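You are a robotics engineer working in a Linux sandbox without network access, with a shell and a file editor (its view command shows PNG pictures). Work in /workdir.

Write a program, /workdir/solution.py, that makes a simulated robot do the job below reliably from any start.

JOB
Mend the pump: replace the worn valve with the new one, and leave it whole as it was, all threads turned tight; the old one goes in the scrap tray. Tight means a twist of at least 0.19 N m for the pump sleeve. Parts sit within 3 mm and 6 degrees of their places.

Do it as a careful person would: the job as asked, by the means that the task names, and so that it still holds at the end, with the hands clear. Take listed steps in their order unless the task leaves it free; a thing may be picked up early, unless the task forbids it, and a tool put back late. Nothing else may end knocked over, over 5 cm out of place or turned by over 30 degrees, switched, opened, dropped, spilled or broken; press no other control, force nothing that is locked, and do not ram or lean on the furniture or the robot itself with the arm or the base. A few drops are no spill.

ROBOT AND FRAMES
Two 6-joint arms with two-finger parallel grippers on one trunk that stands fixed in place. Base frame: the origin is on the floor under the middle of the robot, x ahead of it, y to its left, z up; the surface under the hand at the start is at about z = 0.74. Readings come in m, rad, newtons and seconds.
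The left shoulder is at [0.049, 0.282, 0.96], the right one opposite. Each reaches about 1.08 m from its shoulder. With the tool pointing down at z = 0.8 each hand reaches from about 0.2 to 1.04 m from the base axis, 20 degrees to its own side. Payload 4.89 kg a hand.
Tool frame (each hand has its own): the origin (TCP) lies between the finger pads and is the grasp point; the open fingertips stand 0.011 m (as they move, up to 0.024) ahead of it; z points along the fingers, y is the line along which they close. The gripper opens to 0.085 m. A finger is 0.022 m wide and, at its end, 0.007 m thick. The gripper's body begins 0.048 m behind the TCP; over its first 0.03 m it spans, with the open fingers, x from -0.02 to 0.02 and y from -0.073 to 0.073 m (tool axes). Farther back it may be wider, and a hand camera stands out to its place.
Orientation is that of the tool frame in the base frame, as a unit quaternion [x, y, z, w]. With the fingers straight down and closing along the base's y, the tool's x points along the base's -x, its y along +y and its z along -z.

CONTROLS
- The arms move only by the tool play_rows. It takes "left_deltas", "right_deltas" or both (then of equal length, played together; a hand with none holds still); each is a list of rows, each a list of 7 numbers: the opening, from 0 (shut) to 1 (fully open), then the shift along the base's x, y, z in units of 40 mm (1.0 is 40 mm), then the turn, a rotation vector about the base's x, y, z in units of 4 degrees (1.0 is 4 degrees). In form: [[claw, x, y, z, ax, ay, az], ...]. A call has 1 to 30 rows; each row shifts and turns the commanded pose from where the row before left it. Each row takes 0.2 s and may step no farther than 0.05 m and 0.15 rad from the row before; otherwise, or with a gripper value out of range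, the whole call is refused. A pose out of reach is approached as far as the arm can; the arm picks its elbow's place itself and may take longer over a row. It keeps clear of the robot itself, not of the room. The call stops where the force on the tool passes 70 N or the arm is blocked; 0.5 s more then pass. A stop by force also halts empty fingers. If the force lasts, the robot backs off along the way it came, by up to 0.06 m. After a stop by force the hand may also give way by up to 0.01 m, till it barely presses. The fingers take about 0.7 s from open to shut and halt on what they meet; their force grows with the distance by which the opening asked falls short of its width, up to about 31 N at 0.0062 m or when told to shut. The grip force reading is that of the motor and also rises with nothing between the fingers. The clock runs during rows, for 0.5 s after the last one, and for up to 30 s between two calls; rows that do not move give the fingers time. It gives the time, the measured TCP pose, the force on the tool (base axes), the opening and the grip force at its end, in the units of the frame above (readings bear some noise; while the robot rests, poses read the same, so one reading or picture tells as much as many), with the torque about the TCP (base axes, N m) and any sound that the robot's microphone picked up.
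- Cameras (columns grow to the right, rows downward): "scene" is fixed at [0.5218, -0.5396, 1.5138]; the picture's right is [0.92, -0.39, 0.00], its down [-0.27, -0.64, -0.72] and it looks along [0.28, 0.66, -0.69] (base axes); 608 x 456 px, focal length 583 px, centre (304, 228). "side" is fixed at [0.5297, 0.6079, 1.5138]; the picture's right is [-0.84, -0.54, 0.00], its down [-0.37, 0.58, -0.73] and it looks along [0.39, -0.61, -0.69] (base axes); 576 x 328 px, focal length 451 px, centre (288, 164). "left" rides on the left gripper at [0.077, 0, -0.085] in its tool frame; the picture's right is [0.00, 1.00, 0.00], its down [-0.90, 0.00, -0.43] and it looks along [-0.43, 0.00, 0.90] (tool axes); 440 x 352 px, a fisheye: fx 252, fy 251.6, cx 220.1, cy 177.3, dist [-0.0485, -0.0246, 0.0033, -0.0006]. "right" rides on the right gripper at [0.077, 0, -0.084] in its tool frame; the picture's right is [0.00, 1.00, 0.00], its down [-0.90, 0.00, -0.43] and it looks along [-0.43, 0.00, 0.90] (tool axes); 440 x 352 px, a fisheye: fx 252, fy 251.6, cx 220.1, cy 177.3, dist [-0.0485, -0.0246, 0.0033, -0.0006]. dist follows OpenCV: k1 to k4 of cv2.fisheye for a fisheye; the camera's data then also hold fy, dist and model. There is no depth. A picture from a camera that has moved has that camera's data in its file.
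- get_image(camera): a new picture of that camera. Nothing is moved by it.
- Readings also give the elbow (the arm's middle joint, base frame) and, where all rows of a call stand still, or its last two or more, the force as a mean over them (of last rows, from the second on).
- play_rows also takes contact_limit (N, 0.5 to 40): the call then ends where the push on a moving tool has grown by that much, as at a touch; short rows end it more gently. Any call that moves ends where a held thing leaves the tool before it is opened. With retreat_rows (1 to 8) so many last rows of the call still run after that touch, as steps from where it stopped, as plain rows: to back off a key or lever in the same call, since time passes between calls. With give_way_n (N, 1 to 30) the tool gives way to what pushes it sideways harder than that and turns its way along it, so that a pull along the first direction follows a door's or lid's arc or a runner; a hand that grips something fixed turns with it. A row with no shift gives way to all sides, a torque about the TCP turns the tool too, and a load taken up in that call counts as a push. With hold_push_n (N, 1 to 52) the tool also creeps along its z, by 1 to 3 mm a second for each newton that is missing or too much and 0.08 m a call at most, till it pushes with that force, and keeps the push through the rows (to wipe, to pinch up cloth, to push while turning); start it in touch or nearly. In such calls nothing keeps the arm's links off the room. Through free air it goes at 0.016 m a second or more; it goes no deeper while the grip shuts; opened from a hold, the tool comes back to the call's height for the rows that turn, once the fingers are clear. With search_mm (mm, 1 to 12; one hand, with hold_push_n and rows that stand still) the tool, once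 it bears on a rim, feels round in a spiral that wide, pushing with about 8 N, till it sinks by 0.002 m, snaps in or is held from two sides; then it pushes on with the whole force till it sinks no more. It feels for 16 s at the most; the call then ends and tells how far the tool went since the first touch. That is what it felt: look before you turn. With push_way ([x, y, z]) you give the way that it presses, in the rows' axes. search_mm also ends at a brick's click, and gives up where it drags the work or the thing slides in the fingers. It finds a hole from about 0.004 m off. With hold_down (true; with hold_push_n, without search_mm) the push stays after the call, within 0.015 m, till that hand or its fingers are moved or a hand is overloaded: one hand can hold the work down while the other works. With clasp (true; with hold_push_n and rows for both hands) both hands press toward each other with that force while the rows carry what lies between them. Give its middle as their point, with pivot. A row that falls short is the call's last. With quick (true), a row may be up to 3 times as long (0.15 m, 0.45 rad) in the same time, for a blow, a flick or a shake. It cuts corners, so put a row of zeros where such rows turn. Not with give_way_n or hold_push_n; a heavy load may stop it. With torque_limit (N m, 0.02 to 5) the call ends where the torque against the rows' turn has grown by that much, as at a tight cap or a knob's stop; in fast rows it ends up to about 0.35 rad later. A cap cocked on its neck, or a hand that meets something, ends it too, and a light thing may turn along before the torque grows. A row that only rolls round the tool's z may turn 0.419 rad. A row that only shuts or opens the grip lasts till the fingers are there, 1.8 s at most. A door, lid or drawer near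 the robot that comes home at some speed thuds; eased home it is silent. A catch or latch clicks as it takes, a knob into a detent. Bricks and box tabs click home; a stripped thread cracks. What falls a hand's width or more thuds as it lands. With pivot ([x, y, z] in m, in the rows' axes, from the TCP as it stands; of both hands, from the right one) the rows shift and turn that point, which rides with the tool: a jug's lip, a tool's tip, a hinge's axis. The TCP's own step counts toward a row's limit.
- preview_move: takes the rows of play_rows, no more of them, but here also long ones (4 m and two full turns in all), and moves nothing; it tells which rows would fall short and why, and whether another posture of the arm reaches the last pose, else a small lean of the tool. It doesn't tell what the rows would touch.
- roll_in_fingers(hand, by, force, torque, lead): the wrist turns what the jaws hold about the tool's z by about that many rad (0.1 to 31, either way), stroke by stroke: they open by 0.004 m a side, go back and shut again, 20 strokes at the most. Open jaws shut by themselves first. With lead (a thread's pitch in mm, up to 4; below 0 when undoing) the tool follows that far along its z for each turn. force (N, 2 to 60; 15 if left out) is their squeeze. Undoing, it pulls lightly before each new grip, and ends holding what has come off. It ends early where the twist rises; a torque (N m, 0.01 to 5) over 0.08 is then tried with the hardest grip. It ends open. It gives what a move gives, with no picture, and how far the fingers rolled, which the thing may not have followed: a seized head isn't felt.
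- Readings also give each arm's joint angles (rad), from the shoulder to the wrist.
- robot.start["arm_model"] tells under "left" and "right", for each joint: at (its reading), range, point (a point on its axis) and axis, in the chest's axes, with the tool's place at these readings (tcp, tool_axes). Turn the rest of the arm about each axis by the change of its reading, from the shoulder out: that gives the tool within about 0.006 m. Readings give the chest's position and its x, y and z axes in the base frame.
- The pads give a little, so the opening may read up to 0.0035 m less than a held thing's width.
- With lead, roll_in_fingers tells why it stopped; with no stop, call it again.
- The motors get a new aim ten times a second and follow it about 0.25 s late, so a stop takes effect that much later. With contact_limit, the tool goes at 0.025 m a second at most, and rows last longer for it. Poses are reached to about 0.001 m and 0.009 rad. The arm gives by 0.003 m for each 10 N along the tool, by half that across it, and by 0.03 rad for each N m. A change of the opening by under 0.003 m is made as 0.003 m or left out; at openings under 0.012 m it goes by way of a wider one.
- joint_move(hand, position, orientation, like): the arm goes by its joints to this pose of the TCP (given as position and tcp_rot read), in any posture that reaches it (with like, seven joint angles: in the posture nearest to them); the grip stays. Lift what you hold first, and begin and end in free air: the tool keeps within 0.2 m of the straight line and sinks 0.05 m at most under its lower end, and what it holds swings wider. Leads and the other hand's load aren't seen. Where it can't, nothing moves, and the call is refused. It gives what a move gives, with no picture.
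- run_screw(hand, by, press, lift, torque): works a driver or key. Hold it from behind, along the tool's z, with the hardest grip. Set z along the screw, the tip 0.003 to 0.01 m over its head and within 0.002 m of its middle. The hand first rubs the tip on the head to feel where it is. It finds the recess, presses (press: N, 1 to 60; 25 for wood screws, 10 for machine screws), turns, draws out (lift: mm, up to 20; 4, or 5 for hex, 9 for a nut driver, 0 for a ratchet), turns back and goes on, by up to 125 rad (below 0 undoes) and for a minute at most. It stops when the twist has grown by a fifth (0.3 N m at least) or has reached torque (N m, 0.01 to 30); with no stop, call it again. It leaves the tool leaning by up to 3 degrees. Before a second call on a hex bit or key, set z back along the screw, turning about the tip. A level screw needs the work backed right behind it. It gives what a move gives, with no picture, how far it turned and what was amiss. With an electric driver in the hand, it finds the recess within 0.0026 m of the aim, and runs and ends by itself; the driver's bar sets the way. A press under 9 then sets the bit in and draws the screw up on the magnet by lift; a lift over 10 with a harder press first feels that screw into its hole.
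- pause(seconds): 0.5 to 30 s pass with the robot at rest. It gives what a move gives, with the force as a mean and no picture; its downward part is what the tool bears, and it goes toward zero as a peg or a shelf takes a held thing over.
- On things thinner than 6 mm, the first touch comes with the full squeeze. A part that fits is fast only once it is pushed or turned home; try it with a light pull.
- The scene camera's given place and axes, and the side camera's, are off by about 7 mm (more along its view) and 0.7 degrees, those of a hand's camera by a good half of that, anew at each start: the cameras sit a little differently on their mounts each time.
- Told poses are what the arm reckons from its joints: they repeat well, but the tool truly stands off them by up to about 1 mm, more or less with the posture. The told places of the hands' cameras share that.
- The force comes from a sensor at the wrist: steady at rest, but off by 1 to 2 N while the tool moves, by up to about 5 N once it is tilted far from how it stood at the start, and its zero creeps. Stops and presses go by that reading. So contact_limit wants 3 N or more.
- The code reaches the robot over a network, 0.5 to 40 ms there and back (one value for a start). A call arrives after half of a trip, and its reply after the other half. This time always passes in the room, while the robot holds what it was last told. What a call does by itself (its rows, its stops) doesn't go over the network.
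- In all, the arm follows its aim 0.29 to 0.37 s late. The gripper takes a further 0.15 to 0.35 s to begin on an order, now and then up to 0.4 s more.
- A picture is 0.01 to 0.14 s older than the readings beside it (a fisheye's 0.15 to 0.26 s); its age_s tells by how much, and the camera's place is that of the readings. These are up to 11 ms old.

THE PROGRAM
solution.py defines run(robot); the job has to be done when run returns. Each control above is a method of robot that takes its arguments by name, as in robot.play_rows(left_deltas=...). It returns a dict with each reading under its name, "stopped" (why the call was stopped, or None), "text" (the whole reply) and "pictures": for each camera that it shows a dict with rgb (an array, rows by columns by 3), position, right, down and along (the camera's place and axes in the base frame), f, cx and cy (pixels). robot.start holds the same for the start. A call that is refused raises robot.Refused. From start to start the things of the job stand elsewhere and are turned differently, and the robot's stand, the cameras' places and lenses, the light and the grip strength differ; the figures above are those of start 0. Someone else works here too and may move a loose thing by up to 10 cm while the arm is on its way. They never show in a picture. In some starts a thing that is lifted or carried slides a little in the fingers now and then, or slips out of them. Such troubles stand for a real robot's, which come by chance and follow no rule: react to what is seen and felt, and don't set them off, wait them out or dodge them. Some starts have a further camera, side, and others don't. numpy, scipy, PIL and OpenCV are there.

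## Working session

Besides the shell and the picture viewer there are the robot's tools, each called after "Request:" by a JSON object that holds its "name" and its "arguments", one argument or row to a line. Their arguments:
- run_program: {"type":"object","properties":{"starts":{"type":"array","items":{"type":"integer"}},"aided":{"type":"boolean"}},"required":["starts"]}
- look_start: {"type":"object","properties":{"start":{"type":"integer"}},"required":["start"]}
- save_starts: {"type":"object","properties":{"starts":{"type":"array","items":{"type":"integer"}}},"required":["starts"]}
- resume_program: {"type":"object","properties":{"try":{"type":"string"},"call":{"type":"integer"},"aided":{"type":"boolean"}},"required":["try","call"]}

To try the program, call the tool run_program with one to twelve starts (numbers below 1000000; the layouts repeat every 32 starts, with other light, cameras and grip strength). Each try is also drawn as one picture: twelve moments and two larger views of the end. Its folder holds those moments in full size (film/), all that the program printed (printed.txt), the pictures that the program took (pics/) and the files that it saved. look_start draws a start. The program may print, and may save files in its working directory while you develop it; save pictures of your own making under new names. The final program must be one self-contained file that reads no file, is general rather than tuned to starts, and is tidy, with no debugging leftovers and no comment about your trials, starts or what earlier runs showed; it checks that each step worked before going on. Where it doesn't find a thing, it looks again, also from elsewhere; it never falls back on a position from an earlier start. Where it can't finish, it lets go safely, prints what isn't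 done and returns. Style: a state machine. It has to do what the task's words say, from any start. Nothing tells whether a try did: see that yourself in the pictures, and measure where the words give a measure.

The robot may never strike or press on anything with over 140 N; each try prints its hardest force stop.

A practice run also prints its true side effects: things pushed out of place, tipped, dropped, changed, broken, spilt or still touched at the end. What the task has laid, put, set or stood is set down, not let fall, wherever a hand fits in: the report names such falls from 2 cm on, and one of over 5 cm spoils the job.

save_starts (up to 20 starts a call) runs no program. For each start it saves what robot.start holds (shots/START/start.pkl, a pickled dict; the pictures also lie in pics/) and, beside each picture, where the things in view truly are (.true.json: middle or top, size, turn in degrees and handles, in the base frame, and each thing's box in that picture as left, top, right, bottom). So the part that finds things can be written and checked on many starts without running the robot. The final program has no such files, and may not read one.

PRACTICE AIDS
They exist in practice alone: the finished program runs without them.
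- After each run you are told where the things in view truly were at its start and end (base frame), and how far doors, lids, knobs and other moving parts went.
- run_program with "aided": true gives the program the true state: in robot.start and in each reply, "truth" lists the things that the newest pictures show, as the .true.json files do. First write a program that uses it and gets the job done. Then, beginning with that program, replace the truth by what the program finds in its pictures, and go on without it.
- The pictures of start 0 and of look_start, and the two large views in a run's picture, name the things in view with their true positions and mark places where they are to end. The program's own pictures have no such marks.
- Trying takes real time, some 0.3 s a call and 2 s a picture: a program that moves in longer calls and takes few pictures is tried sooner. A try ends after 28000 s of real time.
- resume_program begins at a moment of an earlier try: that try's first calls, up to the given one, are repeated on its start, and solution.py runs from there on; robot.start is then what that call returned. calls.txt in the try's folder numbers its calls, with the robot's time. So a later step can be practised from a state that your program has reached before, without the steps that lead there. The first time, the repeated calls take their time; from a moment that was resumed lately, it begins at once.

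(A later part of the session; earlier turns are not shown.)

Request:
{"name": "run_program", "arguments": {
  "starts": [1,3,4,6,9,11,12,16],
  "aided": true
}}

```text
start 1: the program ran to its end; ended at 323 s after 175 calls; force stops 0; side effects: none; picture: runs/007_start1/film.png
truly, at the start (base frame, m): new valve middle [0.905, 0.194, 0.757], turned -59.0 degrees; pump plunger middle [0.79, 0.2, 0.875], turned -90.0 degrees; pump sleeve middle [0.79, 0.2, 0.842], turned -90.0 degrees; scrap tray top [0.716, -0.038, 0.744], turned -73.0 degrees; scrap tray middle [0.716, -0.038, 0.751], turned -73.0 degrees
truly, at the end (base frame, m): new valve middle [0.791, 0.2, 0.828], turned -58.0 degrees; pump plunger middle [0.79, 0.2, 0.875], turned -90.0 degrees; pump sleeve middle [0.79, 0.2, 0.842], turned -101.0 degrees; worn valve middle [0.716, -0.038, 0.761], turned -89.0 degrees; scrap tray top [0.716, -0.038, 0.744], turned -73.0 degrees; scrap tray middle [0.716, -0.038, 0.751], turned -73.0 degrees; pump leaflet middle [1.098, 0.253, 0.873], turned -107.0 degrees
 -23.1], 0, [0.77, 0.341, 0.882])  
   leg1 valve guide t 198.1 w 0.0206 rel ([0.3, 0.3, -23.2], 0, [0.79, 0.202, 0.882])  
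   leg2 valve guide t 198.9 w 0.0206 rel ([-0.1, 0.7, -22.7], 1, [0.79, 0.2, 0.875])  
   down valve guide t 202.2 w 0.0206 rel ([-0.2, 0.4, -23.0], 0, [0.79, 0.2, 0.829]) stopped in row 14 (left hand): the force on the tool changed by as much as was asked; the  
   after valve guide t 204.5 w 0.0399 rel ([0.0, 0.6, -83.1], 0, [0.79, 0.2, 0.829])  
pump bellows lean 0.0
   grip pump bellows t 212.5 w 0.0381 rel ([1.3, 0.4, -21.8], 0, [0.67, 0.341, 0.763])  
   leg0 pump bellows t 214.9 w 0.0381 rel ([1.4, 0.4, -21.4], 0, [0.67, 0.341, 0.888])  
   leg1 pump bellows t 217.5 w 0.0381 rel ([0.9, 0.2, -21.8], 0, [0.791, 0.2, 0.889])  
   leg2 pump bellows t 218.3 w 0.0381 rel ([0.9, 0.2, -21.4], 0, [0.791, 0.2, 0.886])  
   down pump bellows t 221.5 w 0.0381 rel ([0.6, 0.1, -21.9], 0, [0.791, 0.2, 0.842]) stopped in row 14 (left hand): the force on the tool changed by as much as was asked; the  
   after pump bellows t 223.7 w 0.0598 rel ([1.0, -0.1, -81.9], 0, [0.791, 0.2, 0.842])  
pump plunger lean 0.0
   grip pump plunger t 230.6 w 0.0364 rel ([-1.0, 0.5, -20.5], 0, [0.769, 0.44, 0.757])  
   leg0 pump plunger t 233.4 w 0.0364 rel ([-0.9, 0.6, -19.9], 0, [0.769, 0.44, 0.91])  
   leg1 pump plunger t 236.6 w 0.0364 rel ([-0.6, -0.3, -20.2], 0, [0.789, 0.2, 0.91])  
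   leg2 pump plunger t 237.4 w 0.0364 rel ([-1.2, -0.4, -19.9], 0, [0.789, 0.2, 0.92])  
   down pump plunger t 240.7 w 0.0364 rel ([-0.4, -0.3, -20.5], 0, [0.79, 0.2, 0.875]) stopped in row 14 (left hand): the force on the tool changed by as much as was asked; the  
   after pump plunger t 243.1 w 0.0598 rel ([-0.4, -0.5, -80.2], 0, [0.79, 0.2, 0.875])  
pump sleeve lean 0.0
   grip pump sleeve t 250.2 w 0.056 rel ([1.3, 0.4, -23.1], 0, [0.671, 0.44, 0.771])  
   leg0 pump sleeve t 253.2 w 0.056 rel ([0.8, 0.5, -23.2], 0, [0.671, 0.44, 0.941])  
   leg1 pump sleeve t 256.6 w 0.056 rel ([1.1, 0.7, -23.6], 0, [0.792, 0.201, 0.942])  
   leg2 pump sleeve t 258.0 w 0.056 rel ([2.1, -0.1, -22.9], 0, [0.791, 0.2, 0.893])  
   down pump sleeve t 261.2 w 0.056 rel ([0.7, 0.2, -23.5], 2, [0.791, 0.2, 0.849]) stopped in row 14 (left hand): the force on the tool changed by as much as was asked; the  
0]]
fingers rolled: 12.636
strokes: 7
stopped: the twist at the wrist rose to the torque asked for
   after pump sleeve t 323.3 w 0.0805 rel ([1.3, -0.1, -85.3], 0, [0.79, 0.2, 0.842])

start 3: the program ran to its end; ended at 333 s after 175 calls; force stops 0; side effects: none; picture: runs/007_start3/film.png
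truly, at the start (base frame, m): new valve middle [0.868, 0.222, 0.757], turned -117.0 degrees; pump plunger middle [0.74, 0.2, 0.875], turned -90.0 degrees; pump sleeve middle [0.74, 0.2, 0.842], turned -90.0 degrees; scrap tray top [0.792, -0.101, 0.744], turned 0.0 degrees; scrap tray middle [0.792, -0.101, 0.751], turned 0.0 degrees
truly, at the end (base frame, m): new valve middle [0.74, 0.2, 0.828], turned -117.0 degrees; pump plunger middle [0.74, 0.2, 0.875], turned -97.0 degrees; pump sleeve middle [0.74, 0.2, 0.842], turned 112.0 degrees; worn valve middle [0.792, -0.101, 0.761], turned -90.0 degrees; scrap tray top [0.792, -0.101, 0.744], turned 0.0 degrees; scrap tray middle [0.792, -0.101, 0.751], turned 0.0 degrees; pump leaflet middle [1.109, 0.097, 0.873], turned -91.0 degrees
 -24.6], 0, [0.72, 0.341, 0.881])  
   leg1 valve guide t 202.4 w 0.0207 rel ([1.3, 0.0, -25.0], 1, [0.741, 0.2, 0.88])  
   leg2 valve guide t 203.3 w 0.0207 rel ([1.6, 0.8, -24.5], 0, [0.742, 0.201, 0.873])  
   down valve guide t 206.1 w 0.0207 rel ([1.0, 0.2, -24.4], 0, [0.741, 0.2, 0.841]) stopped in row 11 (left hand): the force on the tool changed by as much as was asked; the  
   after valve guide t 208.4 w 0.0399 rel ([-0.4, 0.3, -95.7], 0, [0.74, 0.2, 0.829])  
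pump bellows lean 0.0
   grip pump bellows t 215.2 w 0.0381 rel ([0.1, 0.3, -21.1], 0, [0.62, 0.34, 0.763])  
   leg0 pump bellows t 217.7 w 0.0381 rel ([-0.7, 0.4, -20.8], 0, [0.619, 0.34, 0.889])  
   leg1 pump bellows t 220.4 w 0.0381 rel ([0.5, 0.4, -20.8], 0, [0.74, 0.2, 0.889])  
   leg2 pump bellows t 221.2 w 0.0381 rel ([0.5, -0.2, -20.8], 1, [0.741, 0.2, 0.887])  
   down pump bellows t 224.6 w 0.0381 rel ([-0.1, 0.0, -21.1], 0, [0.741, 0.2, 0.842]) stopped in row 14 (left hand): the force on the tool changed by as much as was asked; the  
   after pump bellows t 226.9 w 0.06 rel ([0.8, 0.0, -80.9], 0, [0.741, 0.2, 0.842])  
pump plunger lean 0.0
   grip pump plunger t 234.3 w 0.0364 rel ([-1.1, 0.7, -20.1], 0, [0.719, 0.441, 0.757])  
   leg0 pump plunger t 237.2 w 0.0364 rel ([-1.0, 0.7, -19.5], 0, [0.719, 0.441, 0.91])  
   leg1 pump plunger t 240.5 w 0.0364 rel ([-0.5, 0.1, -19.5], 0, [0.739, 0.2, 0.91])  
   leg2 pump plunger t 241.3 w 0.0364 rel ([-0.8, 0.3, -19.3], 0, [0.74, 0.2, 0.921])  
   down pump plunger t 244.7 w 0.0364 rel ([-0.9, 0.0, -20.1], 0, [0.738, 0.2, 0.875]) stopped in row 14 (left hand): the force on the tool changed by as much as was asked; the  
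   after pump plunger t 247.3 w 0.06 rel ([-0.8, 0.1, -80.0], 0, [0.738, 0.2, 0.875])  
pump sleeve lean 0.0
   grip pump sleeve t 255.0 w 0.0559 rel ([1.1, 0.4, -22.8], 0, [0.621, 0.44, 0.771])  
   leg0 pump sleeve t 258.1 w 0.0559 rel ([1.4, 0.7, -23.0], 0, [0.621, 0.44, 0.943])  
   leg1 pump sleeve t 261.6 w 0.0559 rel ([1.8, 0.6, -22.3], 0, [0.742, 0.201, 0.942])  
   leg2 pump sleeve t 263.0 w 0.0559 rel ([0.5, 0.3, -22.2], 4, [0.742, 0.2, 0.898])  
   down pump sleeve t 266.4 w 0.0559 rel ([0.8, 0.1, -23.0], 3, [0.741, 0.2, 0.849]) stopped in row 14 (left hand): the force on the tool changed by as much as was asked; the  
0]]
fingers rolled: 14.364
strokes: 7
stopped: the twist at the wrist rose to the torque asked for
   after pump sleeve t 333.0 w 0.0804 rel ([0.1, 0.0, -86.4], 0, [0.74, 0.2, 0.842])

start 4: the program ran to its end; ended at 331 s after 175 calls; force stops 0; side effects: none; picture: runs/007_start4/film.png
truly, at the start (base frame, m): new valve middle [0.702, 0.113, 0.757], turned -23.0 degrees; pump plunger middle [0.74, 0.25, 0.875], turned -90.0 degrees; pump sleeve middle [0.74, 0.25, 0.842], turned -90.0 degrees; scrap tray top [0.826, 0.098, 0.744], turned -60.0 degrees
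truly, at the end (base frame, m): pump plunger middle [0.74, 0.249, 0.875], turned -90.0 degrees; pump sleeve middle [0.74, 0.25, 0.842], turned -85.0 degrees; worn valve middle [0.827, 0.098, 0.761], turned -89.0 degrees; scrap tray top [0.826, 0.098, 0.744], turned -60.0 degrees; scrap tray middle [0.826, 0.098, 0.751], turned -60.0 degrees; pump leaflet middle [1.067, 0.346, 0.873], turned -82.0 degrees
0.88])  
   leg1 valve guide t 202.3 w 0.0209 rel ([1.0, -1.0, -24.1], 1, [0.741, 0.249, 0.882])  
   leg2 valve guide t 203.2 w 0.0209 rel ([0.6, -1.0, -23.8], 1, [0.741, 0.249, 0.874])  
   down valve guide t 205.9 w 0.0209 rel ([0.9, -0.1, -24.4], 1, [0.741, 0.25, 0.841]) stopped in row 11 (left hand): the force on the tool changed by as much as was asked; the  
   after valve guide t 208.5 w 0.04 rel ([-0.3, 0.1, -96.1], 0, [0.74, 0.25, 0.829])  
pump bellows lean 0.0
   grip pump bellows t 215.6 w 0.0382 rel ([0.6, -0.7, -21.1], 0, [0.62, 0.389, 0.763])  
   leg0 pump bellows t 218.1 w 0.0382 rel ([0.7, 0.0, -21.3], 0, [0.62, 0.39, 0.889])  
   leg1 pump bellows t 220.9 w 0.0382 rel ([1.3, -0.8, -21.3], 0, [0.742, 0.249, 0.889])  
   leg2 pump bellows t 221.8 w 0.0382 rel ([1.0, -0.5, -21.4], 1, [0.741, 0.25, 0.887])  
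   down pump bellows t 225.2 w 0.0382 rel ([0.4, -0.2, -21.4], 1, [0.74, 0.25, 0.842]) stopped in row 14 (left hand): the force on the tool changed by as much as was asked; the  
   after pump bellows t 227.7 w 0.0598 rel ([0.6, -0.3, -81.4], 0, [0.74, 0.25, 0.842])  
pump plunger lean 0.0
   grip pump plunger t 234.6 w 0.0364 rel ([0.3, -0.1, -20.0], 0, [0.72, 0.49, 0.757])  
   leg0 pump plunger t 237.5 w 0.0364 rel ([0.7, -0.2, -19.3], 0, [0.72, 0.49, 0.91])  
   leg1 pump plunger t 240.8 w 0.0364 rel ([0.4, -0.2, -19.9], 0, [0.741, 0.25, 0.911])  
   leg2 pump plunger t 241.7 w 0.0364 rel ([-0.1, -0.3, -19.1], 0, [0.74, 0.249, 0.921])  
   down pump plunger t 245.1 w 0.0364 rel ([0.0, -0.4, -19.6], 0, [0.74, 0.249, 0.875]) stopped in row 14 (left hand): the force on the tool changed by as much as was asked; the  
   after pump plunger t 247.9 w 0.0601 rel ([0.0, -0.5, -79.3], 0, [0.74, 0.249, 0.875])  
pump sleeve lean 0.0
   grip pump sleeve t 255.6 w 0.0562 rel ([-0.5, -0.2, -23.5], 0, [0.619, 0.49, 0.771])  
   leg0 pump sleeve t 258.7 w 0.0562 rel ([-0.3, -0.4, -23.4], 0, [0.619, 0.49, 0.941])  
   leg1 pump sleeve t 262.1 w 0.0562 rel ([0.3, -0.5, -23.2], 0, [0.741, 0.249, 0.941])  
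   leg2 pump sleeve t 263.6 w 0.0562 rel ([0.2, 0.0, -23.3], 0, [0.74, 0.25, 0.893])  
   down pump sleeve t 267.0 w 0.0562 rel ([0.0, -0.3, -24.2], 0, [0.74, 0.25, 0.848]) stopped in row 14 (left hand): the force on the tool changed by as much as was asked; the  
0]]
fingers rolled: 12.409
strokes: 7
stopped: the twist at the wrist rose to the torque asked for
   after pump sleeve t 331.1 w 0.0799 rel ([0.2, -0.3, -86.0], 0, [0.74, 0.25, 0.842])

start 6: the program ran to its end; ended at 326 s after 175 calls; force stops 0; side effects: none; picture: runs/007_start6/film.png
truly, at the start (base frame, m): new valve middle [0.791, 0.147, 0.757], turned 50.0 degrees; pump plunger middle [0.84, 0.25, 0.875], turned -90.0 degrees; pump sleeve middle [0.84, 0.25, 0.842], turned -90.0 degrees; scrap tray top [0.823, 0.042, 0.744], turned -169.0 degrees
truly, at the end (base frame, m): new valve middle [0.84, 0.25, 0.828], turned 50.0 degrees; pump plunger middle [0.841, 0.25, 0.875], turned -90.0 degrees; pump sleeve middle [0.84, 0.25, 0.842], turned -85.0 degrees; worn valve middle [0.824, 0.042, 0.761], turned -90.0 degrees; scrap tray top [0.823, 0.042, 0.744], turned -169.0 degrees; pump leaflet middle [1.068, 0.217, 0.873], turned -86.0 degrees; scrap tray middle [0.823, 0.042, 0.751], turned -169.0 degrees
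 0, [0.82, 0.39, 0.88])  
   leg1 valve guide t 199.1 w 0.0208 rel ([0.7, 0.4, -24.2], 0, [0.841, 0.25, 0.881])  
   leg2 valve guide t 199.9 w 0.0208 rel ([0.9, 0.4, -24.3], 0, [0.841, 0.25, 0.874])  
   down valve guide t 203.3 w 0.0208 rel ([0.7, 0.4, -24.1], 0, [0.841, 0.25, 0.829]) stopped in row 14 (left hand): the force on the tool changed by as much as was asked; the  
   after valve guide t 205.6 w 0.04 rel ([0.9, 0.1, -83.9], 0, [0.841, 0.25, 0.829])  
pump bellows lean 0.0
   grip pump bellows t 212.3 w 0.038 rel ([1.1, 0.4, -20.8], 0, [0.72, 0.39, 0.763])  
   leg0 pump bellows t 214.8 w 0.038 rel ([0.9, -0.4, -21.0], 0, [0.72, 0.389, 0.889])  
   leg1 pump bellows t 217.4 w 0.038 rel ([0.8, 0.5, -21.4], 0, [0.841, 0.251, 0.889])  
   leg2 pump bellows t 218.3 w 0.038 rel ([1.2, 0.2, -20.9], 0, [0.841, 0.25, 0.887])  
   down pump bellows t 221.7 w 0.038 rel ([1.0, 0.3, -21.2], 0, [0.841, 0.25, 0.842]) stopped in row 14 (left hand): the force on the tool changed by as much as was asked; the  
   after pump bellows t 224.0 w 0.0601 rel ([1.0, 0.0, -80.6], 0, [0.841, 0.25, 0.842])  
pump plunger lean 0.0
   grip pump plunger t 231.3 w 0.0364 rel ([1.4, 0.1, -19.7], 0, [0.821, 0.49, 0.757])  
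   leg0 pump plunger t 234.2 w 0.0364 rel ([1.8, -0.4, -19.2], 0, [0.821, 0.49, 0.91])  
   leg1 pump plunger t 237.4 w 0.0364 rel ([1.5, 0.6, -19.1], 1, [0.842, 0.25, 0.912])  
   leg2 pump plunger t 238.4 w 0.0364 rel ([0.7, 0.5, -19.9], 0, [0.841, 0.251, 0.92])  
   down pump plunger t 241.8 w 0.0364 rel ([0.5, 0.4, -20.0], 0, [0.841, 0.251, 0.875]) stopped in row 14 (left hand): the force on the tool changed by as much as was asked; the  
   after pump plunger t 244.2 w 0.0601 rel ([0.6, 0.3, -79.6], 0, [0.841, 0.251, 0.875])  
pump sleeve lean 0.0
   grip pump sleeve t 251.7 w 0.0559 rel ([0.4, -0.3, -23.3], 0, [0.72, 0.49, 0.771])  
   leg0 pump sleeve t 254.7 w 0.0559 rel ([1.7, -0.5, -23.2], 0, [0.721, 0.49, 0.941])  
   leg1 pump sleeve t 258.2 w 0.0559 rel ([1.0, -0.3, -23.6], 0, [0.841, 0.249, 0.942])  
   leg2 pump sleeve t 259.6 w 0.0559 rel ([0.9, -0.3, -23.3], 0, [0.841, 0.25, 0.893])  
   down pump sleeve t 262.9 w 0.0559 rel ([0.8, 0.3, -23.9], 0, [0.84, 0.25, 0.848]) stopped in row 14 (left hand): the force on the tool changed by as much as was asked; the  
0]]
fingers rolled: 12.427
strokes: 7
stopped: the twist at the wrist rose to the torque asked for
   after pump sleeve t 326.2 w 0.0801 rel ([0.4, 0.5, -84.6], 0, [0.84, 0.25, 0.842])

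start 9: the program ran to its end; ended at 331 s after 175 calls; force stops 0; side effects: none; picture: runs/007_start9/film.png
truly, at the start (base frame, m): new valve middle [0.855, 0.18, 0.757], turned 103.0 degrees; pump plunger middle [0.74, 0.15, 0.875], turned -90.0 degrees; pump sleeve middle [0.74, 0.15, 0.842], turned -90.0 degrees; scrap tray top [0.787, -0.161, 0.744], turned -97.0 degrees; scrap tray middle [0.787, -0.161, 0.751], turned -97.0 degrees
truly, at the end (base frame, m): new valve middle [0.74, 0.15, 0.828], turned 103.0 degrees; pump plunger middle [0.74, 0.151, 0.875], turned -97.0 degrees; pump sleeve middle [0.74, 0.15, 0.842], turned -87.0 degrees; worn valve middle [0.788, -0.161, 0.761], turned -89.0 degrees; scrap tray top [0.787, -0.161, 0.744], turned -97.0 degrees; scrap tray middle [0.787, -0.161, 0.751], turned -97.0 degrees; pump leaflet middle [1.103, 0.264, 0.873], turned -88.0 degrees
0, [0.721, 0.29, 0.882])  
   leg1 valve guide t 204.0 w 0.0207 rel ([1.1, -0.7, -23.0], 1, [0.741, 0.149, 0.881])  
   leg2 valve guide t 204.8 w 0.0207 rel ([0.6, 0.1, -23.2], 0, [0.74, 0.15, 0.875])  
   down valve guide t 208.2 w 0.0207 rel ([0.5, -0.7, -23.1], 0, [0.74, 0.15, 0.829]) stopped in row 14 (left hand): the force on the tool changed by as much as was asked; the  
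   after valve guide t 210.5 w 0.0399 rel ([0.3, -0.6, -83.7], 0, [0.74, 0.15, 0.829])  
pump bellows lean 0.0
   grip pump bellows t 218.6 w 0.0381 rel ([2.3, 0.1, -20.4], 0, [0.622, 0.291, 0.763])  
   leg0 pump bellows t 221.0 w 0.0381 rel ([1.1, 0.1, -20.8], 0, [0.621, 0.291, 0.89])  
   leg1 pump bellows t 223.6 w 0.0381 rel ([1.8, 0.2, -20.5], 0, [0.741, 0.149, 0.889])  
   leg2 pump bellows t 224.5 w 0.0381 rel ([1.9, 0.0, -20.4], 1, [0.743, 0.151, 0.888])  
   down pump bellows t 227.8 w 0.0381 rel ([1.5, 0.1, -20.3], 0, [0.741, 0.15, 0.842]) stopped in row 14 (left hand): the force on the tool changed by as much as was asked; the  
   after pump bellows t 230.3 w 0.06 rel ([1.6, 0.0, -79.9], 0, [0.741, 0.15, 0.842])  
pump plunger lean 0.0
   grip pump plunger t 236.8 w 0.036 rel ([0.6, 0.1, -20.4], 0, [0.721, 0.39, 0.757])  
   leg0 pump plunger t 239.6 w 0.036 rel ([1.0, 0.1, -19.8], 0, [0.721, 0.39, 0.91])  
   leg1 pump plunger t 242.9 w 0.036 rel ([0.9, 0.1, -19.8], 0, [0.74, 0.149, 0.91])  
   leg2 pump plunger t 243.7 w 0.036 rel ([0.1, -0.5, -20.3], 1, [0.741, 0.15, 0.92])  
   down pump plunger t 247.0 w 0.036 rel ([-0.1, 0.0, -20.7], 0, [0.74, 0.151, 0.875]) stopped in row 14 (left hand): the force on the tool changed by as much as was asked; the  
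   after pump plunger t 249.4 w 0.06 rel ([0.6, -0.3, -80.1], 0, [0.74, 0.151, 0.875])  
pump sleeve lean 0.0
   grip pump sleeve t 256.8 w 0.0561 rel ([0.6, -0.2, -23.0], 0, [0.62, 0.39, 0.771])  
   leg0 pump sleeve t 259.8 w 0.0561 rel ([0.1, -0.3, -22.9], 0, [0.62, 0.39, 0.941])  
   leg1 pump sleeve t 263.2 w 0.0561 rel ([0.5, -0.3, -22.5], 0, [0.741, 0.149, 0.943])  
   leg2 pump sleeve t 264.7 w 0.0561 rel ([0.2, -0.1, -22.5], 0, [0.74, 0.15, 0.894])  
   down pump sleeve t 268.0 w 0.0561 rel ([0.2, -0.2, -23.1], 0, [0.74, 0.15, 0.848]) stopped in row 14 (left hand): the force on the tool changed by as much as was asked; the  
0]]
fingers rolled: 12.235
strokes: 7
stopped: the twist at the wrist rose to the torque asked for
   after pump sleeve t 330.9 w 0.0801 rel ([0.2, -0.2, -83.9], 0, [0.74, 0.15, 0.842])

start 11: the program ran to its end; ended at 332 s after 175 calls; force stops 0; side effects: none; picture: runs/007_start11/film.png
truly, at the start (base frame, m): new valve middle [0.8, 0.074, 0.757], turned 164.0 degrees; pump plunger middle [0.69, 0.1, 0.875], turned -90.0 degrees; pump sleeve middle [0.69, 0.1, 0.842], turned -90.0 degrees; scrap tray top [0.613, -0.092, 0.744], turned 99.0 degrees; scrap tray middle [0.613, -0.092, 0.751], turned 99.0 degrees
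truly, at the end (base frame, m): new valve middle [0.69, 0.1, 0.828], turned 164.0 degrees; pump plunger middle [0.69, 0.1, 0.875], turned -89.0 degrees; pump sleeve middle [0.69, 0.1, 0.842], turned -85.0 degrees; worn valve middle [0.613, -0.092, 0.761], turned -90.0 degrees; scrap tray top [0.613, -0.093, 0.744], turned 99.0 degrees; scrap tray middle [0.613, -0.093, 0.751], turned 99.0 degrees; pump leaflet middle [1.036, 0.082, 0.873], turned -98.0 degrees
 0.2, -24.1], 1, [0.67, 0.24, 0.881])  
   leg1 valve guide t 202.9 w 0.0208 rel ([0.7, 0.1, -24.6], 1, [0.691, 0.1, 0.88])  
   leg2 valve guide t 203.8 w 0.0208 rel ([0.8, 0.1, -23.6], 0, [0.691, 0.1, 0.875])  
   down valve guide t 207.3 w 0.0208 rel ([0.6, 0.3, -24.2], 0, [0.691, 0.1, 0.829]) stopped in row 14 (left hand): the force on the tool changed by as much as was asked; the  
   after valve guide t 209.7 w 0.04 rel ([1.1, 0.3, -83.6], 0, [0.691, 0.1, 0.829])  
pump bellows lean 0.0
   grip pump bellows t 216.7 w 0.038 rel ([-0.2, 0.1, -20.5], 0, [0.569, 0.24, 0.763])  
   leg0 pump bellows t 219.2 w 0.038 rel ([0.1, 0.0, -19.9], 0, [0.569, 0.24, 0.89])  
   leg1 pump bellows t 221.9 w 0.038 rel ([0.2, 0.7, -21.2], 0, [0.69, 0.101, 0.889])  
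   leg2 pump bellows t 222.8 w 0.038 rel ([-0.2, 0.8, -21.0], 1, [0.69, 0.1, 0.887])  
   down pump bellows t 226.2 w 0.038 rel ([0.7, 0.8, -20.8], 1, [0.691, 0.101, 0.842]) stopped in row 14 (left hand): the force on the tool changed by as much as was asked; the  
   after pump bellows t 228.7 w 0.0601 rel ([0.9, -0.1, -81.0], 0, [0.691, 0.101, 0.842])  
pump plunger lean 0.0
   grip pump plunger t 236.3 w 0.0364 rel ([-1.0, 0.0, -19.9], 0, [0.669, 0.34, 0.757])  
   leg0 pump plunger t 239.2 w 0.0364 rel ([-0.7, 0.0, -19.4], 0, [0.669, 0.34, 0.91])  
   leg1 pump plunger t 242.5 w 0.0364 rel ([-0.8, -0.1, -20.3], 0, [0.69, 0.099, 0.91])  
   leg2 pump plunger t 243.4 w 0.0364 rel ([-0.2, 1.1, -19.7], 1, [0.69, 0.101, 0.92])  
   down pump plunger t 246.8 w 0.0364 rel ([-0.2, -0.3, -20.1], 1, [0.69, 0.1, 0.875]) stopped in row 14 (left hand): the force on the tool changed by as much as was asked; the  
   after pump plunger t 249.2 w 0.0601 rel ([0.1, 0.6, -80.4], 0, [0.69, 0.101, 0.875])  
pump sleeve lean 0.0
   grip pump sleeve t 257.0 w 0.056 rel ([0.5, -0.1, -23.1], 0, [0.57, 0.34, 0.771])  
   leg0 pump sleeve t 260.1 w 0.056 rel ([0.3, 0.0, -23.2], 0, [0.57, 0.34, 0.941])  
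   leg1 pump sleeve t 263.6 w 0.056 rel ([0.6, 0.5, -23.1], 1, [0.691, 0.101, 0.942])  
   leg2 pump sleeve t 265.1 w 0.056 rel ([0.1, 0.8, -23.7], 0, [0.69, 0.101, 0.893])  
   down pump sleeve t 268.4 w 0.056 rel ([0.1, 0.8, -24.0], 0, [0.69, 0.1, 0.848]) stopped in row 14 (left hand): the force on the tool changed by as much as was asked; the  
0]]
fingers rolled: 12.497
strokes: 7
stopped: the twist at the wrist rose to the torque asked for
   after pump sleeve t 332.4 w 0.0803 rel ([-0.3, 0.3, -85.8], 0, [0.69, 0.1, 0.842])

start 12: the program ran to its end; ended at 331 s after 175 calls; force stops 0; side effects: none; picture: runs/007_start12/film.png
truly, at the start (base frame, m): new valve middle [0.925, 0.027, 0.757], turned 136.0 degrees; pump plunger middle [0.74, 0.2, 0.875], turned -90.0 degrees; pump sleeve middle [0.74, 0.2, 0.842], turned -90.0 degrees; scrap tray top [0.712, -0.048, 0.744], turned 91.0 degrees; scrap tray middle [0.712, -0.048, 0.751], turned 91.0 degrees
truly, at the end (base frame, m): new valve middle [0.74, 0.2, 0.828], turned 138.0 degrees; pump plunger middle [0.74, 0.201, 0.875], turned -84.0 degrees; pump sleeve middle [0.74, 0.2, 0.842], turned -85.0 degrees; worn valve middle [0.712, -0.048, 0.761], turned -89.0 degrees; scrap tray top [0.712, -0.048, 0.744], turned 91.0 degrees; scrap tray middle [0.712, -0.048, 0.751], turned 91.0 degrees; pump leaflet middle [1.075, 0.183, 0.873], turned -92.0 degrees
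24.7], 0, [0.72, 0.34, 0.88])  
   leg1 valve guide t 201.8 w 0.0208 rel ([-0.4, -0.2, -24.3], 0, [0.74, 0.2, 0.881])  
   leg2 valve guide t 202.7 w 0.0208 rel ([-0.9, 0.1, -23.9], 0, [0.739, 0.2, 0.874])  
   down valve guide t 206.1 w 0.0208 rel ([-0.8, -0.2, -24.4], 0, [0.739, 0.2, 0.829]) stopped in row 14 (left hand): the force on the tool changed by as much as was asked; the  
   after valve guide t 208.6 w 0.0399 rel ([-0.8, -0.2, -84.0], 0, [0.739, 0.2, 0.829])  
pump bellows lean 0.0
   grip pump bellows t 215.7 w 0.038 rel ([0.7, 0.2, -20.7], 0, [0.621, 0.34, 0.763])  
   leg0 pump bellows t 218.2 w 0.038 rel ([0.4, 0.1, -21.1], 0, [0.621, 0.34, 0.889])  
   leg1 pump bellows t 221.0 w 0.038 rel ([0.0, 0.2, -21.1], 0, [0.74, 0.2, 0.889])  
   leg2 pump bellows t 222.8 w 0.038 rel ([0.3, 0.3, -20.8], 0, [0.74, 0.201, 0.887])  
   down pump bellows t 226.2 w 0.038 rel ([0.9, -0.2, -21.0], 0, [0.74, 0.2, 0.842]) stopped in row 14 (left hand): the force on the tool changed by as much as was asked; the  
   after pump bellows t 228.5 w 0.0601 rel ([1.2, -0.5, -80.6], 0, [0.74, 0.2, 0.842])  
pump plunger lean 0.0
   grip pump plunger t 235.8 w 0.0359 rel ([1.0, 0.1, -20.9], 0, [0.721, 0.44, 0.757])  
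   leg0 pump plunger t 238.7 w 0.0359 rel ([0.6, 0.3, -21.5], 0, [0.72, 0.44, 0.908])  
   leg1 pump plunger t 241.9 w 0.0359 rel ([0.5, 0.4, -21.3], 0, [0.741, 0.201, 0.908])  
   leg2 pump plunger t 242.8 w 0.0359 rel ([1.3, -0.3, -20.5], 0, [0.741, 0.2, 0.92])  
   down pump plunger t 246.1 w 0.0359 rel ([1.2, 0.7, -21.1], 0, [0.741, 0.201, 0.875]) stopped in row 14 (left hand): the force on the tool changed by as much as was asked; the  
   after pump plunger t 248.4 w 0.0601 rel ([1.2, 0.6, -80.6], 0, [0.741, 0.201, 0.875])  
pump sleeve lean 0.0
   grip pump sleeve t 255.9 w 0.0561 rel ([0.0, -0.1, -23.0], 0, [0.62, 0.44, 0.771])  
   leg0 pump sleeve t 259.0 w 0.0561 rel ([-0.1, -0.3, -23.4], 0, [0.62, 0.441, 0.941])  
   leg1 pump sleeve t 262.4 w 0.0561 rel ([0.0, 0.6, -22.6], 0, [0.741, 0.2, 0.942])  
   leg2 pump sleeve t 263.9 w 0.0561 rel ([0.6, 0.3, -23.4], 0, [0.74, 0.201, 0.893])  
   down pump sleeve t 267.2 w 0.0561 rel ([0.1, 0.1, -23.5], 0, [0.74, 0.2, 0.848]) stopped in row 14 (left hand): the force on the tool changed by as much as was asked; the  
0]]
fingers rolled: 12.235
strokes: 7
stopped: the twist at the wrist rose to the torque asked for
   after pump sleeve t 330.7 w 0.0804 rel ([0.3, -0.1, -85.0], 0, [0.74, 0.2, 0.842])

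start 16: the program ran to its end; ended at 332 s after 175 calls; force stops 0; side effects: none; picture: runs/007_start16/film.png
truly, at the start (base frame, m): new valve middle [0.777, 0.0, 0.757], turned -99.0 degrees; pump plunger middle [0.69, 0.1, 0.875], turned -90.0 degrees; pump sleeve middle [0.69, 0.1, 0.842], turned -90.0 degrees; scrap tray top [0.655, -0.089, 0.744], turned -107.0 degrees; scrap tray middle [0.655, -0.089, 0.751], turned -107.0 degrees
truly, at the end (base frame, m): new valve middle [0.69, 0.1, 0.828], turned -99.0 degrees; pump plunger middle [0.691, 0.1, 0.875], turned -90.0 degrees; pump sleeve middle [0.69, 0.1, 0.842], turned -86.0 degrees; worn valve middle [0.655, -0.089, 0.761], turned -90.0 degrees; scrap tray top [0.655, -0.089, 0.744], turned -107.0 degrees; scrap tray middle [0.655, -0.089, 0.751], turned -107.0 degrees; pump leaflet middle [0.981, -0.006, 0.873], turned -79.0 degrees
4], 0, [0.671, 0.24, 0.88])  
   leg1 valve guide t 204.3 w 0.0207 rel ([0.6, -0.9, -24.2], 0, [0.69, 0.099, 0.881])  
   leg2 valve guide t 205.2 w 0.0207 rel ([0.3, -0.7, -24.0], 0, [0.691, 0.1, 0.874])  
   down valve guide t 207.3 w 0.0207 rel ([0.1, 0.1, -23.3], 1, [0.691, 0.1, 0.855]) stopped in row 8 (left hand): the force on the tool changed by as much as was asked; the c 
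   after valve guide t 209.7 w 0.0396 rel ([-0.7, -0.1, -109.4], 0, [0.69, 0.1, 0.829])  
pump bellows lean 0.0
   grip pump bellows t 217.0 w 0.038 rel ([0.7, -0.2, -20.5], 0, [0.57, 0.24, 0.763])  
   leg0 pump bellows t 219.5 w 0.038 rel ([0.5, -0.2, -20.0], 0, [0.57, 0.24, 0.89])  
   leg1 pump bellows t 222.2 w 0.038 rel ([0.4, -0.4, -20.4], 0, [0.69, 0.099, 0.89])  
   leg2 pump bellows t 223.1 w 0.038 rel ([0.8, -0.6, -20.5], 0, [0.691, 0.1, 0.887])  
   down pump bellows t 226.5 w 0.038 rel ([0.5, -0.4, -20.3], 0, [0.691, 0.1, 0.842]) stopped in row 14 (left hand): the force on the tool changed by as much as was asked; the  
   after pump bellows t 228.9 w 0.0607 rel ([0.5, -0.5, -80.2], 0, [0.691, 0.1, 0.842])  
pump plunger lean 0.0
   grip pump plunger t 236.4 w 0.0363 rel ([0.1, -0.6, -19.3], 0, [0.67, 0.339, 0.757])  
   leg0 pump plunger t 239.3 w 0.0363 rel ([0.1, -0.5, -19.4], 0, [0.67, 0.339, 0.911])  
   leg1 pump plunger t 242.6 w 0.0363 rel ([0.2, -0.5, -19.5], 0, [0.69, 0.1, 0.911])  
   leg2 pump plunger t 243.4 w 0.0363 rel ([0.1, -0.6, -18.9], 0, [0.69, 0.1, 0.921])  
   down pump plunger t 246.9 w 0.0363 rel ([0.8, -0.5, -19.6], 0, [0.691, 0.1, 0.875]) stopped in row 14 (left hand): the force on the tool changed by as much as was asked; the  
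   after pump plunger t 249.5 w 0.0596 rel ([0.8, -0.4, -79.0], 0, [0.691, 0.1, 0.875])  
pump sleeve lean 0.0
   grip pump sleeve t 257.2 w 0.0559 rel ([0.9, -0.3, -23.1], 0, [0.571, 0.34, 0.771])  
   leg0 pump sleeve t 260.3 w 0.0559 rel ([0.8, 0.1, -23.4], 0, [0.571, 0.34, 0.941])  
   leg1 pump sleeve t 263.8 w 0.0559 rel ([0.8, -0.9, -22.8], 0, [0.691, 0.1, 0.941])  
   leg2 pump sleeve t 265.2 w 0.0559 rel ([0.6, -0.1, -22.7], 0, [0.691, 0.1, 0.894])  
   down pump sleeve t 268.6 w 0.0559 rel ([0.4, -0.5, -23.5], 0, [0.69, 0.1, 0.848]) stopped in row 14 (left hand): the force on the tool changed by as much as was asked; the  
0]]
fingers rolled: 12.409
strokes: 7
stopped: the twist at the wrist rose to the torque asked for
   after pump sleeve t 332.3 w 0.0805 rel ([0.7, -0.4, -84.3], 0, [0.69, 0.1, 0.842])
```

```bash
cd /workdir; ls runs; for r in $(ls -d runs/* | tail -8); do echo == $r; grep -E "DROP|MOVED|Trace|Error|sound|thud" $r/printed.txt | cut -c1-300; done
```

```text
003_start0
004_start0
005_start0
006_start0
007_start1
007_start11
007_start12
007_start16
007_start3
007_start4
007_start6
007_start9
== runs/007_start1
== runs/007_start11
== runs/007_start12
== runs/007_start16
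== runs/007_start3
== runs/007_start4
== runs/007_start6
== runs/007_start9
```

```bash
cd /workdir; cat > dev/slides.py <<'E'
import re,sys,glob,numpy as np
for r in sys.argv[1:]:
    g=None; out=[]
    for l in open(r+'/printed.txt'):
        m=re.match(r'\s+(\w+) (\w+ \w+) t ([\d.]+) w ([\d.]+) rel \(\[(.*?)\], (\d+), \[(.*?)\]',l)
        if not m: continue
        tag,name,t,w,rel,tilt,c=m.groups(); rel=np.array(eval(rel))
        if tag=='grip': g=rel
        elif tag!='after' and (np.abs(rel-g).max()>1.7 or int(tilt)>2): out.append(f'{name} {tag} t{t} d={np.round(rel-g,1)} tilt {tilt} w {w}')
    print(r,*out,sep='\n   ')
E
python3 dev/slides.py runs/007_*; grep -h -A3 "fingers rolled: -" runs/007_start1/printed.txt | cut -c1-200; ls runs/007_start1
```

```text
runs/007_start1
runs/007_start11
runs/007_start12
runs/007_start16
runs/007_start3
   pump sleeve leg2 t263.0 d=[-0.6 -0.1  0.6] tilt 4 w 0.0559
   pump sleeve down t266.4 d=[-0.3 -0.3 -0.2] tilt 3 w 0.0559
runs/007_start4
runs/007_start6
runs/007_start9
fingers rolled: -15.01
strokes: 6
stopped: it has come off its thread and is still held
 t 89.3 p [0.7887, 0.1999, 0.8788] eul [-6.000e-01 -1.000e-01  1.403e+02] F [-0.2, 0.3, -0.6] T [-0.02, -0.05, -0.01] w 0.056 g 26.7 stop it has come off its thread and is still held
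calls.txt
film
film.png
log.pkl
pics
printed.txt
solution.py
```

```bash
cd /workdir; cat >> dev/lib.py <<'E'
import builtins
_f=open('log.txt','w')
def print(*a,**k):
    k.pop('flush',None); builtins.print(*a,file=_f,flush=True)
E
sed -i "s#/printed.txt#/log.txt#" dev/slides.py; cat dev/lib.py dev/e5.py > solution.py
```

```text
(no output)
```

Request:
{"name": "run_program", "arguments": {
  "starts": [0,2,5,7,8,13,14,17,20,32,57,91],
  "aided": true
}}

```text
start 0: the program ran to its end; ended at 337 s after 175 calls; force stops 0; side effects: none; picture: runs/008_start0/film.png
truly, at the start (base frame, m): new valve middle [0.954, 0.072, 0.757], turned 80.0 degrees; pump plunger middle [0.79, 0.1, 0.875], turned -90.0 degrees; pump sleeve middle [0.79, 0.1, 0.842], turned -90.0 degrees; scrap tray top [0.724, -0.129, 0.744], turned -38.0 degrees; scrap tray middle [0.724, -0.129, 0.751], turned -38.0 degrees
truly, at the end (base frame, m): new valve middle [0.79, 0.1, 0.828], turned 80.0 degrees; pump plunger middle [0.79, 0.1, 0.875], turned -80.0 degrees; pump sleeve middle [0.79, 0.1, 0.842], turned -83.0 degrees; worn valve middle [0.724, -0.129, 0.761], turned -80.0 degrees; scrap tray top [0.724, -0.129, 0.744], turned -38.0 degrees; scrap tray middle [0.724, -0.129, 0.751], turned -38.0 degrees; pump leaflet middle [1.133, 0.139, 0.873], turned -84.0 degrees

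start 2: the program ran to its end; ended at 319 s after 178 calls; force stops 0; side effects: pump valve worn was dropped, not set down; picture: runs/008_start2/film.png
truly, at the start (base frame, m): new valve middle [0.894, 0.008, 0.757], turned -131.0 degrees; pump plunger middle [0.79, 0.1, 0.875], turned -90.0 degrees; pump sleeve middle [0.79, 0.1, 0.842], turned -90.0 degrees; scrap tray top [0.708, -0.167, 0.744], turned -151.0 degrees; scrap tray middle [0.708, -0.167, 0.751], turned -151.0 degrees
truly, at the end (base frame, m): new valve middle [0.791, 0.1, 0.828], turned -131.0 degrees; valve guide middle [0.79, 0.1, 0.829], turned -91.0 degrees; pump bellows middle [0.79, 0.1, 0.842], turned -92.0 degrees; pump plunger middle [0.715, 0.296, 0.757], turned -104.0 degrees; pump sleeve middle [0.79, 0.1, 0.842], turned -85.0 degrees; worn valve middle [0.715, -0.141, 0.761], turned -89.0 degrees; scrap tray top [0.708, -0.167, 0.744], turned -151.0 degrees; scrap tray middle [0.708, -0.167, 0.751], turned -151.0 degrees; pump leaflet middle [1.129, 0.19, 0.873], turned -85.0 degrees

start 5: the program ran to its end; ended at 326 s after 175 calls; force stops 0; side effects: none; picture: runs/008_start5/film.png
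truly, at the start (base frame, m): new valve middle [0.834, 0.038, 0.757], turned -4.0 degrees; pump plunger middle [0.89, 0.15, 0.875], turned -90.0 degrees; pump sleeve middle [0.89, 0.15, 0.842], turned -90.0 degrees; scrap tray top [0.861, -0.089, 0.744], turned -80.0 degrees
truly, at the end (base frame, m): new valve middle [0.889, 0.15, 0.828], turned -5.0 degrees; pump plunger middle [0.891, 0.15, 0.875], turned -82.0 degrees; pump sleeve middle [0.89, 0.15, 0.842], turned -89.0 degrees; worn valve middle [0.862, -0.09, 0.761], turned -90.0 degrees; scrap tray top [0.861, -0.089, 0.744], turned -80.0 degrees; pump leaflet middle [1.109, 0.277, 0.873], turned -99.0 degrees; scrap tray middle [0.861, -0.089, 0.751], turned -80.0 degrees

start 7: the program ran to its end; ended at 336 s after 175 calls; force stops 0; side effects: none; picture: runs/008_start7/film.png
truly, at the start (base frame, m): new valve middle [0.909, 0.036, 0.757], turned -31.0 degrees; pump plunger middle [0.79, 0.15, 0.875], turned -90.0 degrees; pump sleeve middle [0.79, 0.15, 0.842], turned -90.0 degrees; scrap tray top [0.79, -0.117, 0.744], turned -91.0 degrees; scrap tray middle [0.79, -0.117, 0.751], turned -91.0 degrees
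truly, at the end (base frame, m): new valve middle [0.79, 0.15, 0.828], turned -39.0 degrees; pump plunger middle [0.79, 0.15, 0.875], turned -91.0 degrees; pump sleeve middle [0.79, 0.15, 0.842], turned -85.0 degrees; worn valve middle [0.79, -0.118, 0.761], turned -89.0 degrees; scrap tray top [0.79, -0.117, 0.744], turned -91.0 degrees; scrap tray middle [0.79, -0.117, 0.751], turned -91.0 degrees; pump leaflet middle [1.09, 0.054, 0.873], turned -98.0 degrees

start 8: the program ran to its end; ended at 325 s after 175 calls; force stops 0; side effects: none; picture: runs/008_start8/film.png
truly, at the start (base frame, m): new valve middle [0.735, 0.133, 0.757], turned -101.0 degrees; pump plunger middle [0.84, 0.2, 0.875], turned -90.0 degrees; pump sleeve middle [0.84, 0.2, 0.842], turned -90.0 degrees; scrap tray top [0.953, 0.043, 0.744], turned -80.0 degrees
truly, at the end (base frame, m): new valve middle [0.84, 0.2, 0.828], turned -101.0 degrees; pump plunger middle [0.84, 0.2, 0.875], turned -90.0 degrees; pump sleeve middle [0.84, 0.2, 0.842], turned -85.0 degrees; worn valve middle [0.954, 0.043, 0.761], turned -90.0 degrees; scrap tray top [0.953, 0.043, 0.744], turned -80.0 degrees; scrap tray middle [0.953, 0.043, 0.751], turned -80.0 degrees; pump leaflet middle [1.167, 0.27, 0.873], turned -92.0 degrees

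start 13: the program ran to its end; ended at 329 s after 175 calls; force stops 0; side effects: none; picture: runs/008_start13/film.png
truly, at the start (base frame, m): new valve middle [0.95, 0.077, 0.757], turned -101.0 degrees; pump plunger middle [0.79, 0.1, 0.875], turned -90.0 degrees; pump sleeve middle [0.79, 0.1, 0.842], turned -90.0 degrees; scrap tray top [0.787, -0.213, 0.744], turned 128.0 degrees; scrap tray middle [0.787, -0.213, 0.751], turned 128.0 degrees
truly, at the end (base frame, m): new valve middle [0.791, 0.099, 0.828], turned -101.0 degrees; pump plunger middle [0.791, 0.1, 0.875], turned -90.0 degrees; pump sleeve middle [0.79, 0.1, 0.842], turned -79.0 degrees; worn valve middle [0.787, -0.213, 0.761], turned -86.0 degrees; scrap tray top [0.788, -0.213, 0.744], turned 128.0 degrees; pump leaflet middle [1.114, 0.101, 0.873], turned -85.0 degrees; scrap tray middle [0.788, -0.213, 0.751], turned 128.0 degrees

start 14: the program ran to its end; ended at 332 s after 175 calls; force stops 0; side effects: none; picture: runs/008_start14/film.png
truly, at the start (base frame, m): new valve middle [0.88, 0.119, 0.757], turned -31.0 degrees; pump plunger middle [0.79, 0.2, 0.875], turned -90.0 degrees; pump sleeve middle [0.79, 0.2, 0.842], turned -90.0 degrees; scrap tray top [0.829, -0.072, 0.744], turned -102.0 degrees
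truly, at the end (base frame, m): new valve middle [0.79, 0.2, 0.828], turned -31.0 degrees; pump plunger middle [0.79, 0.2, 0.875], turned -90.0 degrees; pump sleeve middle [0.79, 0.2, 0.842], turned -85.0 degrees; worn valve middle [0.829, -0.072, 0.761], turned -90.0 degrees; scrap tray top [0.829, -0.072, 0.744], turned -102.0 degrees; pump leaflet middle [1.078, 0.063, 0.873], turned -81.0 degrees; scrap tray middle [0.829, -0.072, 0.751], turned -102.0 degrees

start 17: the program ran to its end; ended at 331 s after 175 calls; force stops 0; side effects: none; picture: runs/008_start17/film.png
truly, at the start (base frame, m): new valve middle [0.882, 0.115, 0.757], turned -113.0 degrees; pump plunger middle [0.79, 0.1, 0.875], turned -90.0 degrees; pump sleeve middle [0.79, 0.1, 0.842], turned -90.0 degrees; scrap tray top [0.907, -0.119, 0.744], turned 132.0 degrees
truly, at the end (base frame, m): new valve middle [0.79, 0.099, 0.828], turned -112.0 degrees; pump plunger middle [0.79, 0.1, 0.875], turned -89.0 degrees; pump sleeve middle [0.79, 0.1, 0.842], turned -85.0 degrees; worn valve middle [0.907, -0.12, 0.761], turned -90.0 degrees; scrap tray top [0.907, -0.119, 0.744], turned 132.0 degrees; scrap tray middle [0.907, -0.119, 0.751], turned 132.0 degrees; pump leaflet middle [1.119, 0.136, 0.873], turned -91.0 degrees

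start 20: the program ran to its end; ended at 328 s after 175 calls; force stops 0; side effects: none; picture: runs/008_start20/film.png
truly, at the start (base frame, m): new valve middle [0.912, 0.046, 0.757], turned 67.0 degrees; pump plunger middle [0.84, 0.2, 0.875], turned -90.0 degrees; pump sleeve middle [0.84, 0.2, 0.842], turned -90.0 degrees; scrap tray top [0.813, 0.035, 0.744], turned 102.0 degrees; scrap tray middle [0.813, 0.035, 0.751], turned 102.0 degrees
truly, at the end (base frame, m): pump plunger middle [0.84, 0.199, 0.875], turned -90.0 degrees; pump sleeve middle [0.84, 0.2, 0.842], turned -85.0 degrees; worn valve middle [0.813, 0.033, 0.761], turned -90.0 degrees; scrap tray top [0.813, 0.035, 0.744], turned 102.0 degrees; scrap tray middle [0.813, 0.035, 0.751], turned 102.0 degrees; pump leaflet middle [1.077, 0.089, 0.873], turned -86.0 degrees

start 32: the program ran to its end; ended at 321 s after 175 calls; force stops 0; side effects: none; picture: runs/008_start32/film.png
truly, at the start (base frame, m): new valve middle [0.954, 0.072, 0.757], turned 80.0 degrees; pump plunger middle [0.79, 0.1, 0.875], turned -90.0 degrees; pump sleeve middle [0.79, 0.1, 0.842], turned -90.0 degrees; scrap tray top [0.724, -0.129, 0.744], turned -38.0 degrees; scrap tray middle [0.724, -0.129, 0.751], turned -38.0 degrees
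truly, at the end (base frame, m): new valve middle [0.79, 0.1, 0.828], turned 80.0 degrees; pump plunger middle [0.791, 0.1, 0.875], turned -90.0 degrees; pump sleeve middle [0.79, 0.1, 0.842], turned -90.0 degrees; worn valve middle [0.724, -0.129, 0.761], turned -78.0 degrees; scrap tray top [0.724, -0.129, 0.744], turned -38.0 degrees; scrap tray middle [0.724, -0.129, 0.751], turned -38.0 degrees; pump leaflet middle [1.133, 0.139, 0.873], turned -84.0 degrees

start 57: the program ran to its end; ended at 338 s after 175 calls; force stops 0; side effects: none; picture: runs/008_start57/film.png
truly, at the start (base frame, m): new valve middle [0.903, 0.144, 0.757], turned -30.0 degrees; pump plunger middle [0.79, 0.15, 0.875], turned -90.0 degrees; pump sleeve middle [0.79, 0.15, 0.842], turned -90.0 degrees; scrap tray top [0.818, -0.041, 0.744], turned 3.0 degrees; scrap tray middle [0.818, -0.041, 0.751], turned 3.0 degrees
truly, at the end (base frame, m): new valve middle [0.79, 0.15, 0.828], turned -31.0 degrees; pump plunger middle [0.79, 0.15, 0.875], turned -91.0 degrees; pump sleeve middle [0.79, 0.15, 0.842], turned -85.0 degrees; worn valve middle [0.818, -0.041, 0.761], turned -90.0 degrees; scrap tray top [0.818, -0.041, 0.744], turned 3.0 degrees; scrap tray middle [0.818, -0.041, 0.751], turned 3.0 degrees; pump leaflet middle [1.116, 0.067, 0.873], turned -94.0 degrees

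start 91: the program ran to its end; ended at 317 s after 175 calls; force stops 0; side effects: none; picture: runs/008_start91/film.png
truly, at the start (base frame, m): new valve middle [0.79, 0.129, 0.757], turned -29.0 degrees; pump plunger middle [0.79, 0.25, 0.875], turned -90.0 degrees; pump sleeve middle [0.79, 0.25, 0.842], turned -90.0 degrees; scrap tray top [0.776, 0.003, 0.744], turned 141.0 degrees
truly, at the end (base frame, m): new valve middle [0.79, 0.25, 0.828], turned -29.0 degrees; pump plunger middle [0.791, 0.25, 0.875], turned -100.0 degrees; pump sleeve middle [0.79, 0.25, 0.842], turned -90.0 degrees; worn valve middle [0.776, 0.002, 0.761], turned -90.0 degrees; scrap tray top [0.776, 0.003, 0.744], turned 141.0 degrees; scrap tray middle [0.776, 0.003, 0.751], turned 141.0 degrees; pump leaflet middle [1.077, 0.175, 0.873], turned -71.0 degrees
```

```bash
cd /workdir; python3 dev/slides.py runs/008_*; for r in runs/008*; do echo == $r; grep -E -B12 "DROP|MOVED|Trace|Error|sound|thud" $r/log.txt | cut -c1-250; done
```

```text
runs/008_start0
runs/008_start13
   worn valve leg1 t165.9 d=[-0.1  0.1 -2.8] tilt 0 w 0.0096
   worn valve leg2 t168.4 d=[ 0.1 -0.2 -2.8] tilt 1 w 0.0096
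   worn valve down t169.8 d=[ 0.  -0.2 -3.3] tilt 1 w 0.0096
runs/008_start14
runs/008_start17
runs/008_start2
   pump plunger down t114.8 d=[-0.4 -0.1 -2. ] tilt 0 w 0.0355
   pump plunger leg0 t229.6 d=[  -0.2    0.  -154.5] tilt 0 w 0.0293
   pump plunger leg1 t232.4 d=[ -47.3  199.9 -153.5] tilt 0 w 0.0293
   pump plunger leg2 t233.1 d=[ -47.4  201.1 -163.3] tilt 0 w 0.0293
   pump plunger down t236.8 d=[ -47.9  200.8 -113.4] tilt 0 w 0.0293
runs/008_start20
runs/008_start32
runs/008_start5
   pump sleeve leg1 t94.9 d=[ 1.8 -0.6  0.1] tilt 1 w 0.0562
   pump sleeve leg2 t97.8 d=[ 1.8 -0.3 -0.6] tilt 1 w 0.0562
runs/008_start57
runs/008_start7
runs/008_start8
runs/008_start91
== runs/008_start0
== runs/008_start13
== runs/008_start14
== runs/008_start17
== runs/008_start2
   leg1 valve guide t 191.2 w 0.0208 rel ([0.6, 0.4, -24.5], 1, [0.791, 0.1, 0.881])  
   leg2 valve guide t 192.0 w 0.0208 rel ([0.9, -0.6, -24.1], 0, [0.791, 0.1, 0.875])  
   down valve guide t 195.3 w 0.0208 rel ([1.3, -0.2, -24.4], 0, [0.791, 0.1, 0.829]) stopped in row 14 (left hand): the force on the tool changed by as much as was asked; the  
   after valve guide t 197.5 w 0.0396 rel ([0.7, -0.3, -83.9], 0, [0.791, 0.1, 0.829])  
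pump bellows lean 0.0
   grip pump bellows t 203.8 w 0.0379 rel ([0.9, 0.4, -20.5], 0, [0.671, 0.24, 0.763])  
   leg0 pump bellows t 206.2 w 0.0379 rel ([0.7, 0.4, -20.4], 0, [0.671, 0.24, 0.89])  
   leg1 pump bellows t 208.8 w 0.0379 rel ([0.3, 0.0, -20.8], 0, [0.791, 0.099, 0.89])  
   leg2 pump bellows t 209.6 w 0.0379 rel ([1.3, 0.2, -20.9], 0, [0.791, 0.101, 0.887])  
   down pump bellows t 212.9 w 0.0379 rel ([1.0, 0.2, -20.6], 0, [0.791, 0.1, 0.842]) stopped in row 14 (left hand): the force on the tool changed by as much as was asked; the  
   after pump bellows t 215.2 w 0.0595 rel ([1.2, 0.3, -80.2], 0, [0.791, 0.1, 0.842])  
pump plunger lean 0.0
  MOVED [0.77 0.34 0.74] [0.742 0.3   0.74 ]
== runs/008_start20
== runs/008_start32
== runs/008_start5
== runs/008_start57
== runs/008_start7
== runs/008_start8
== runs/008_start91
```

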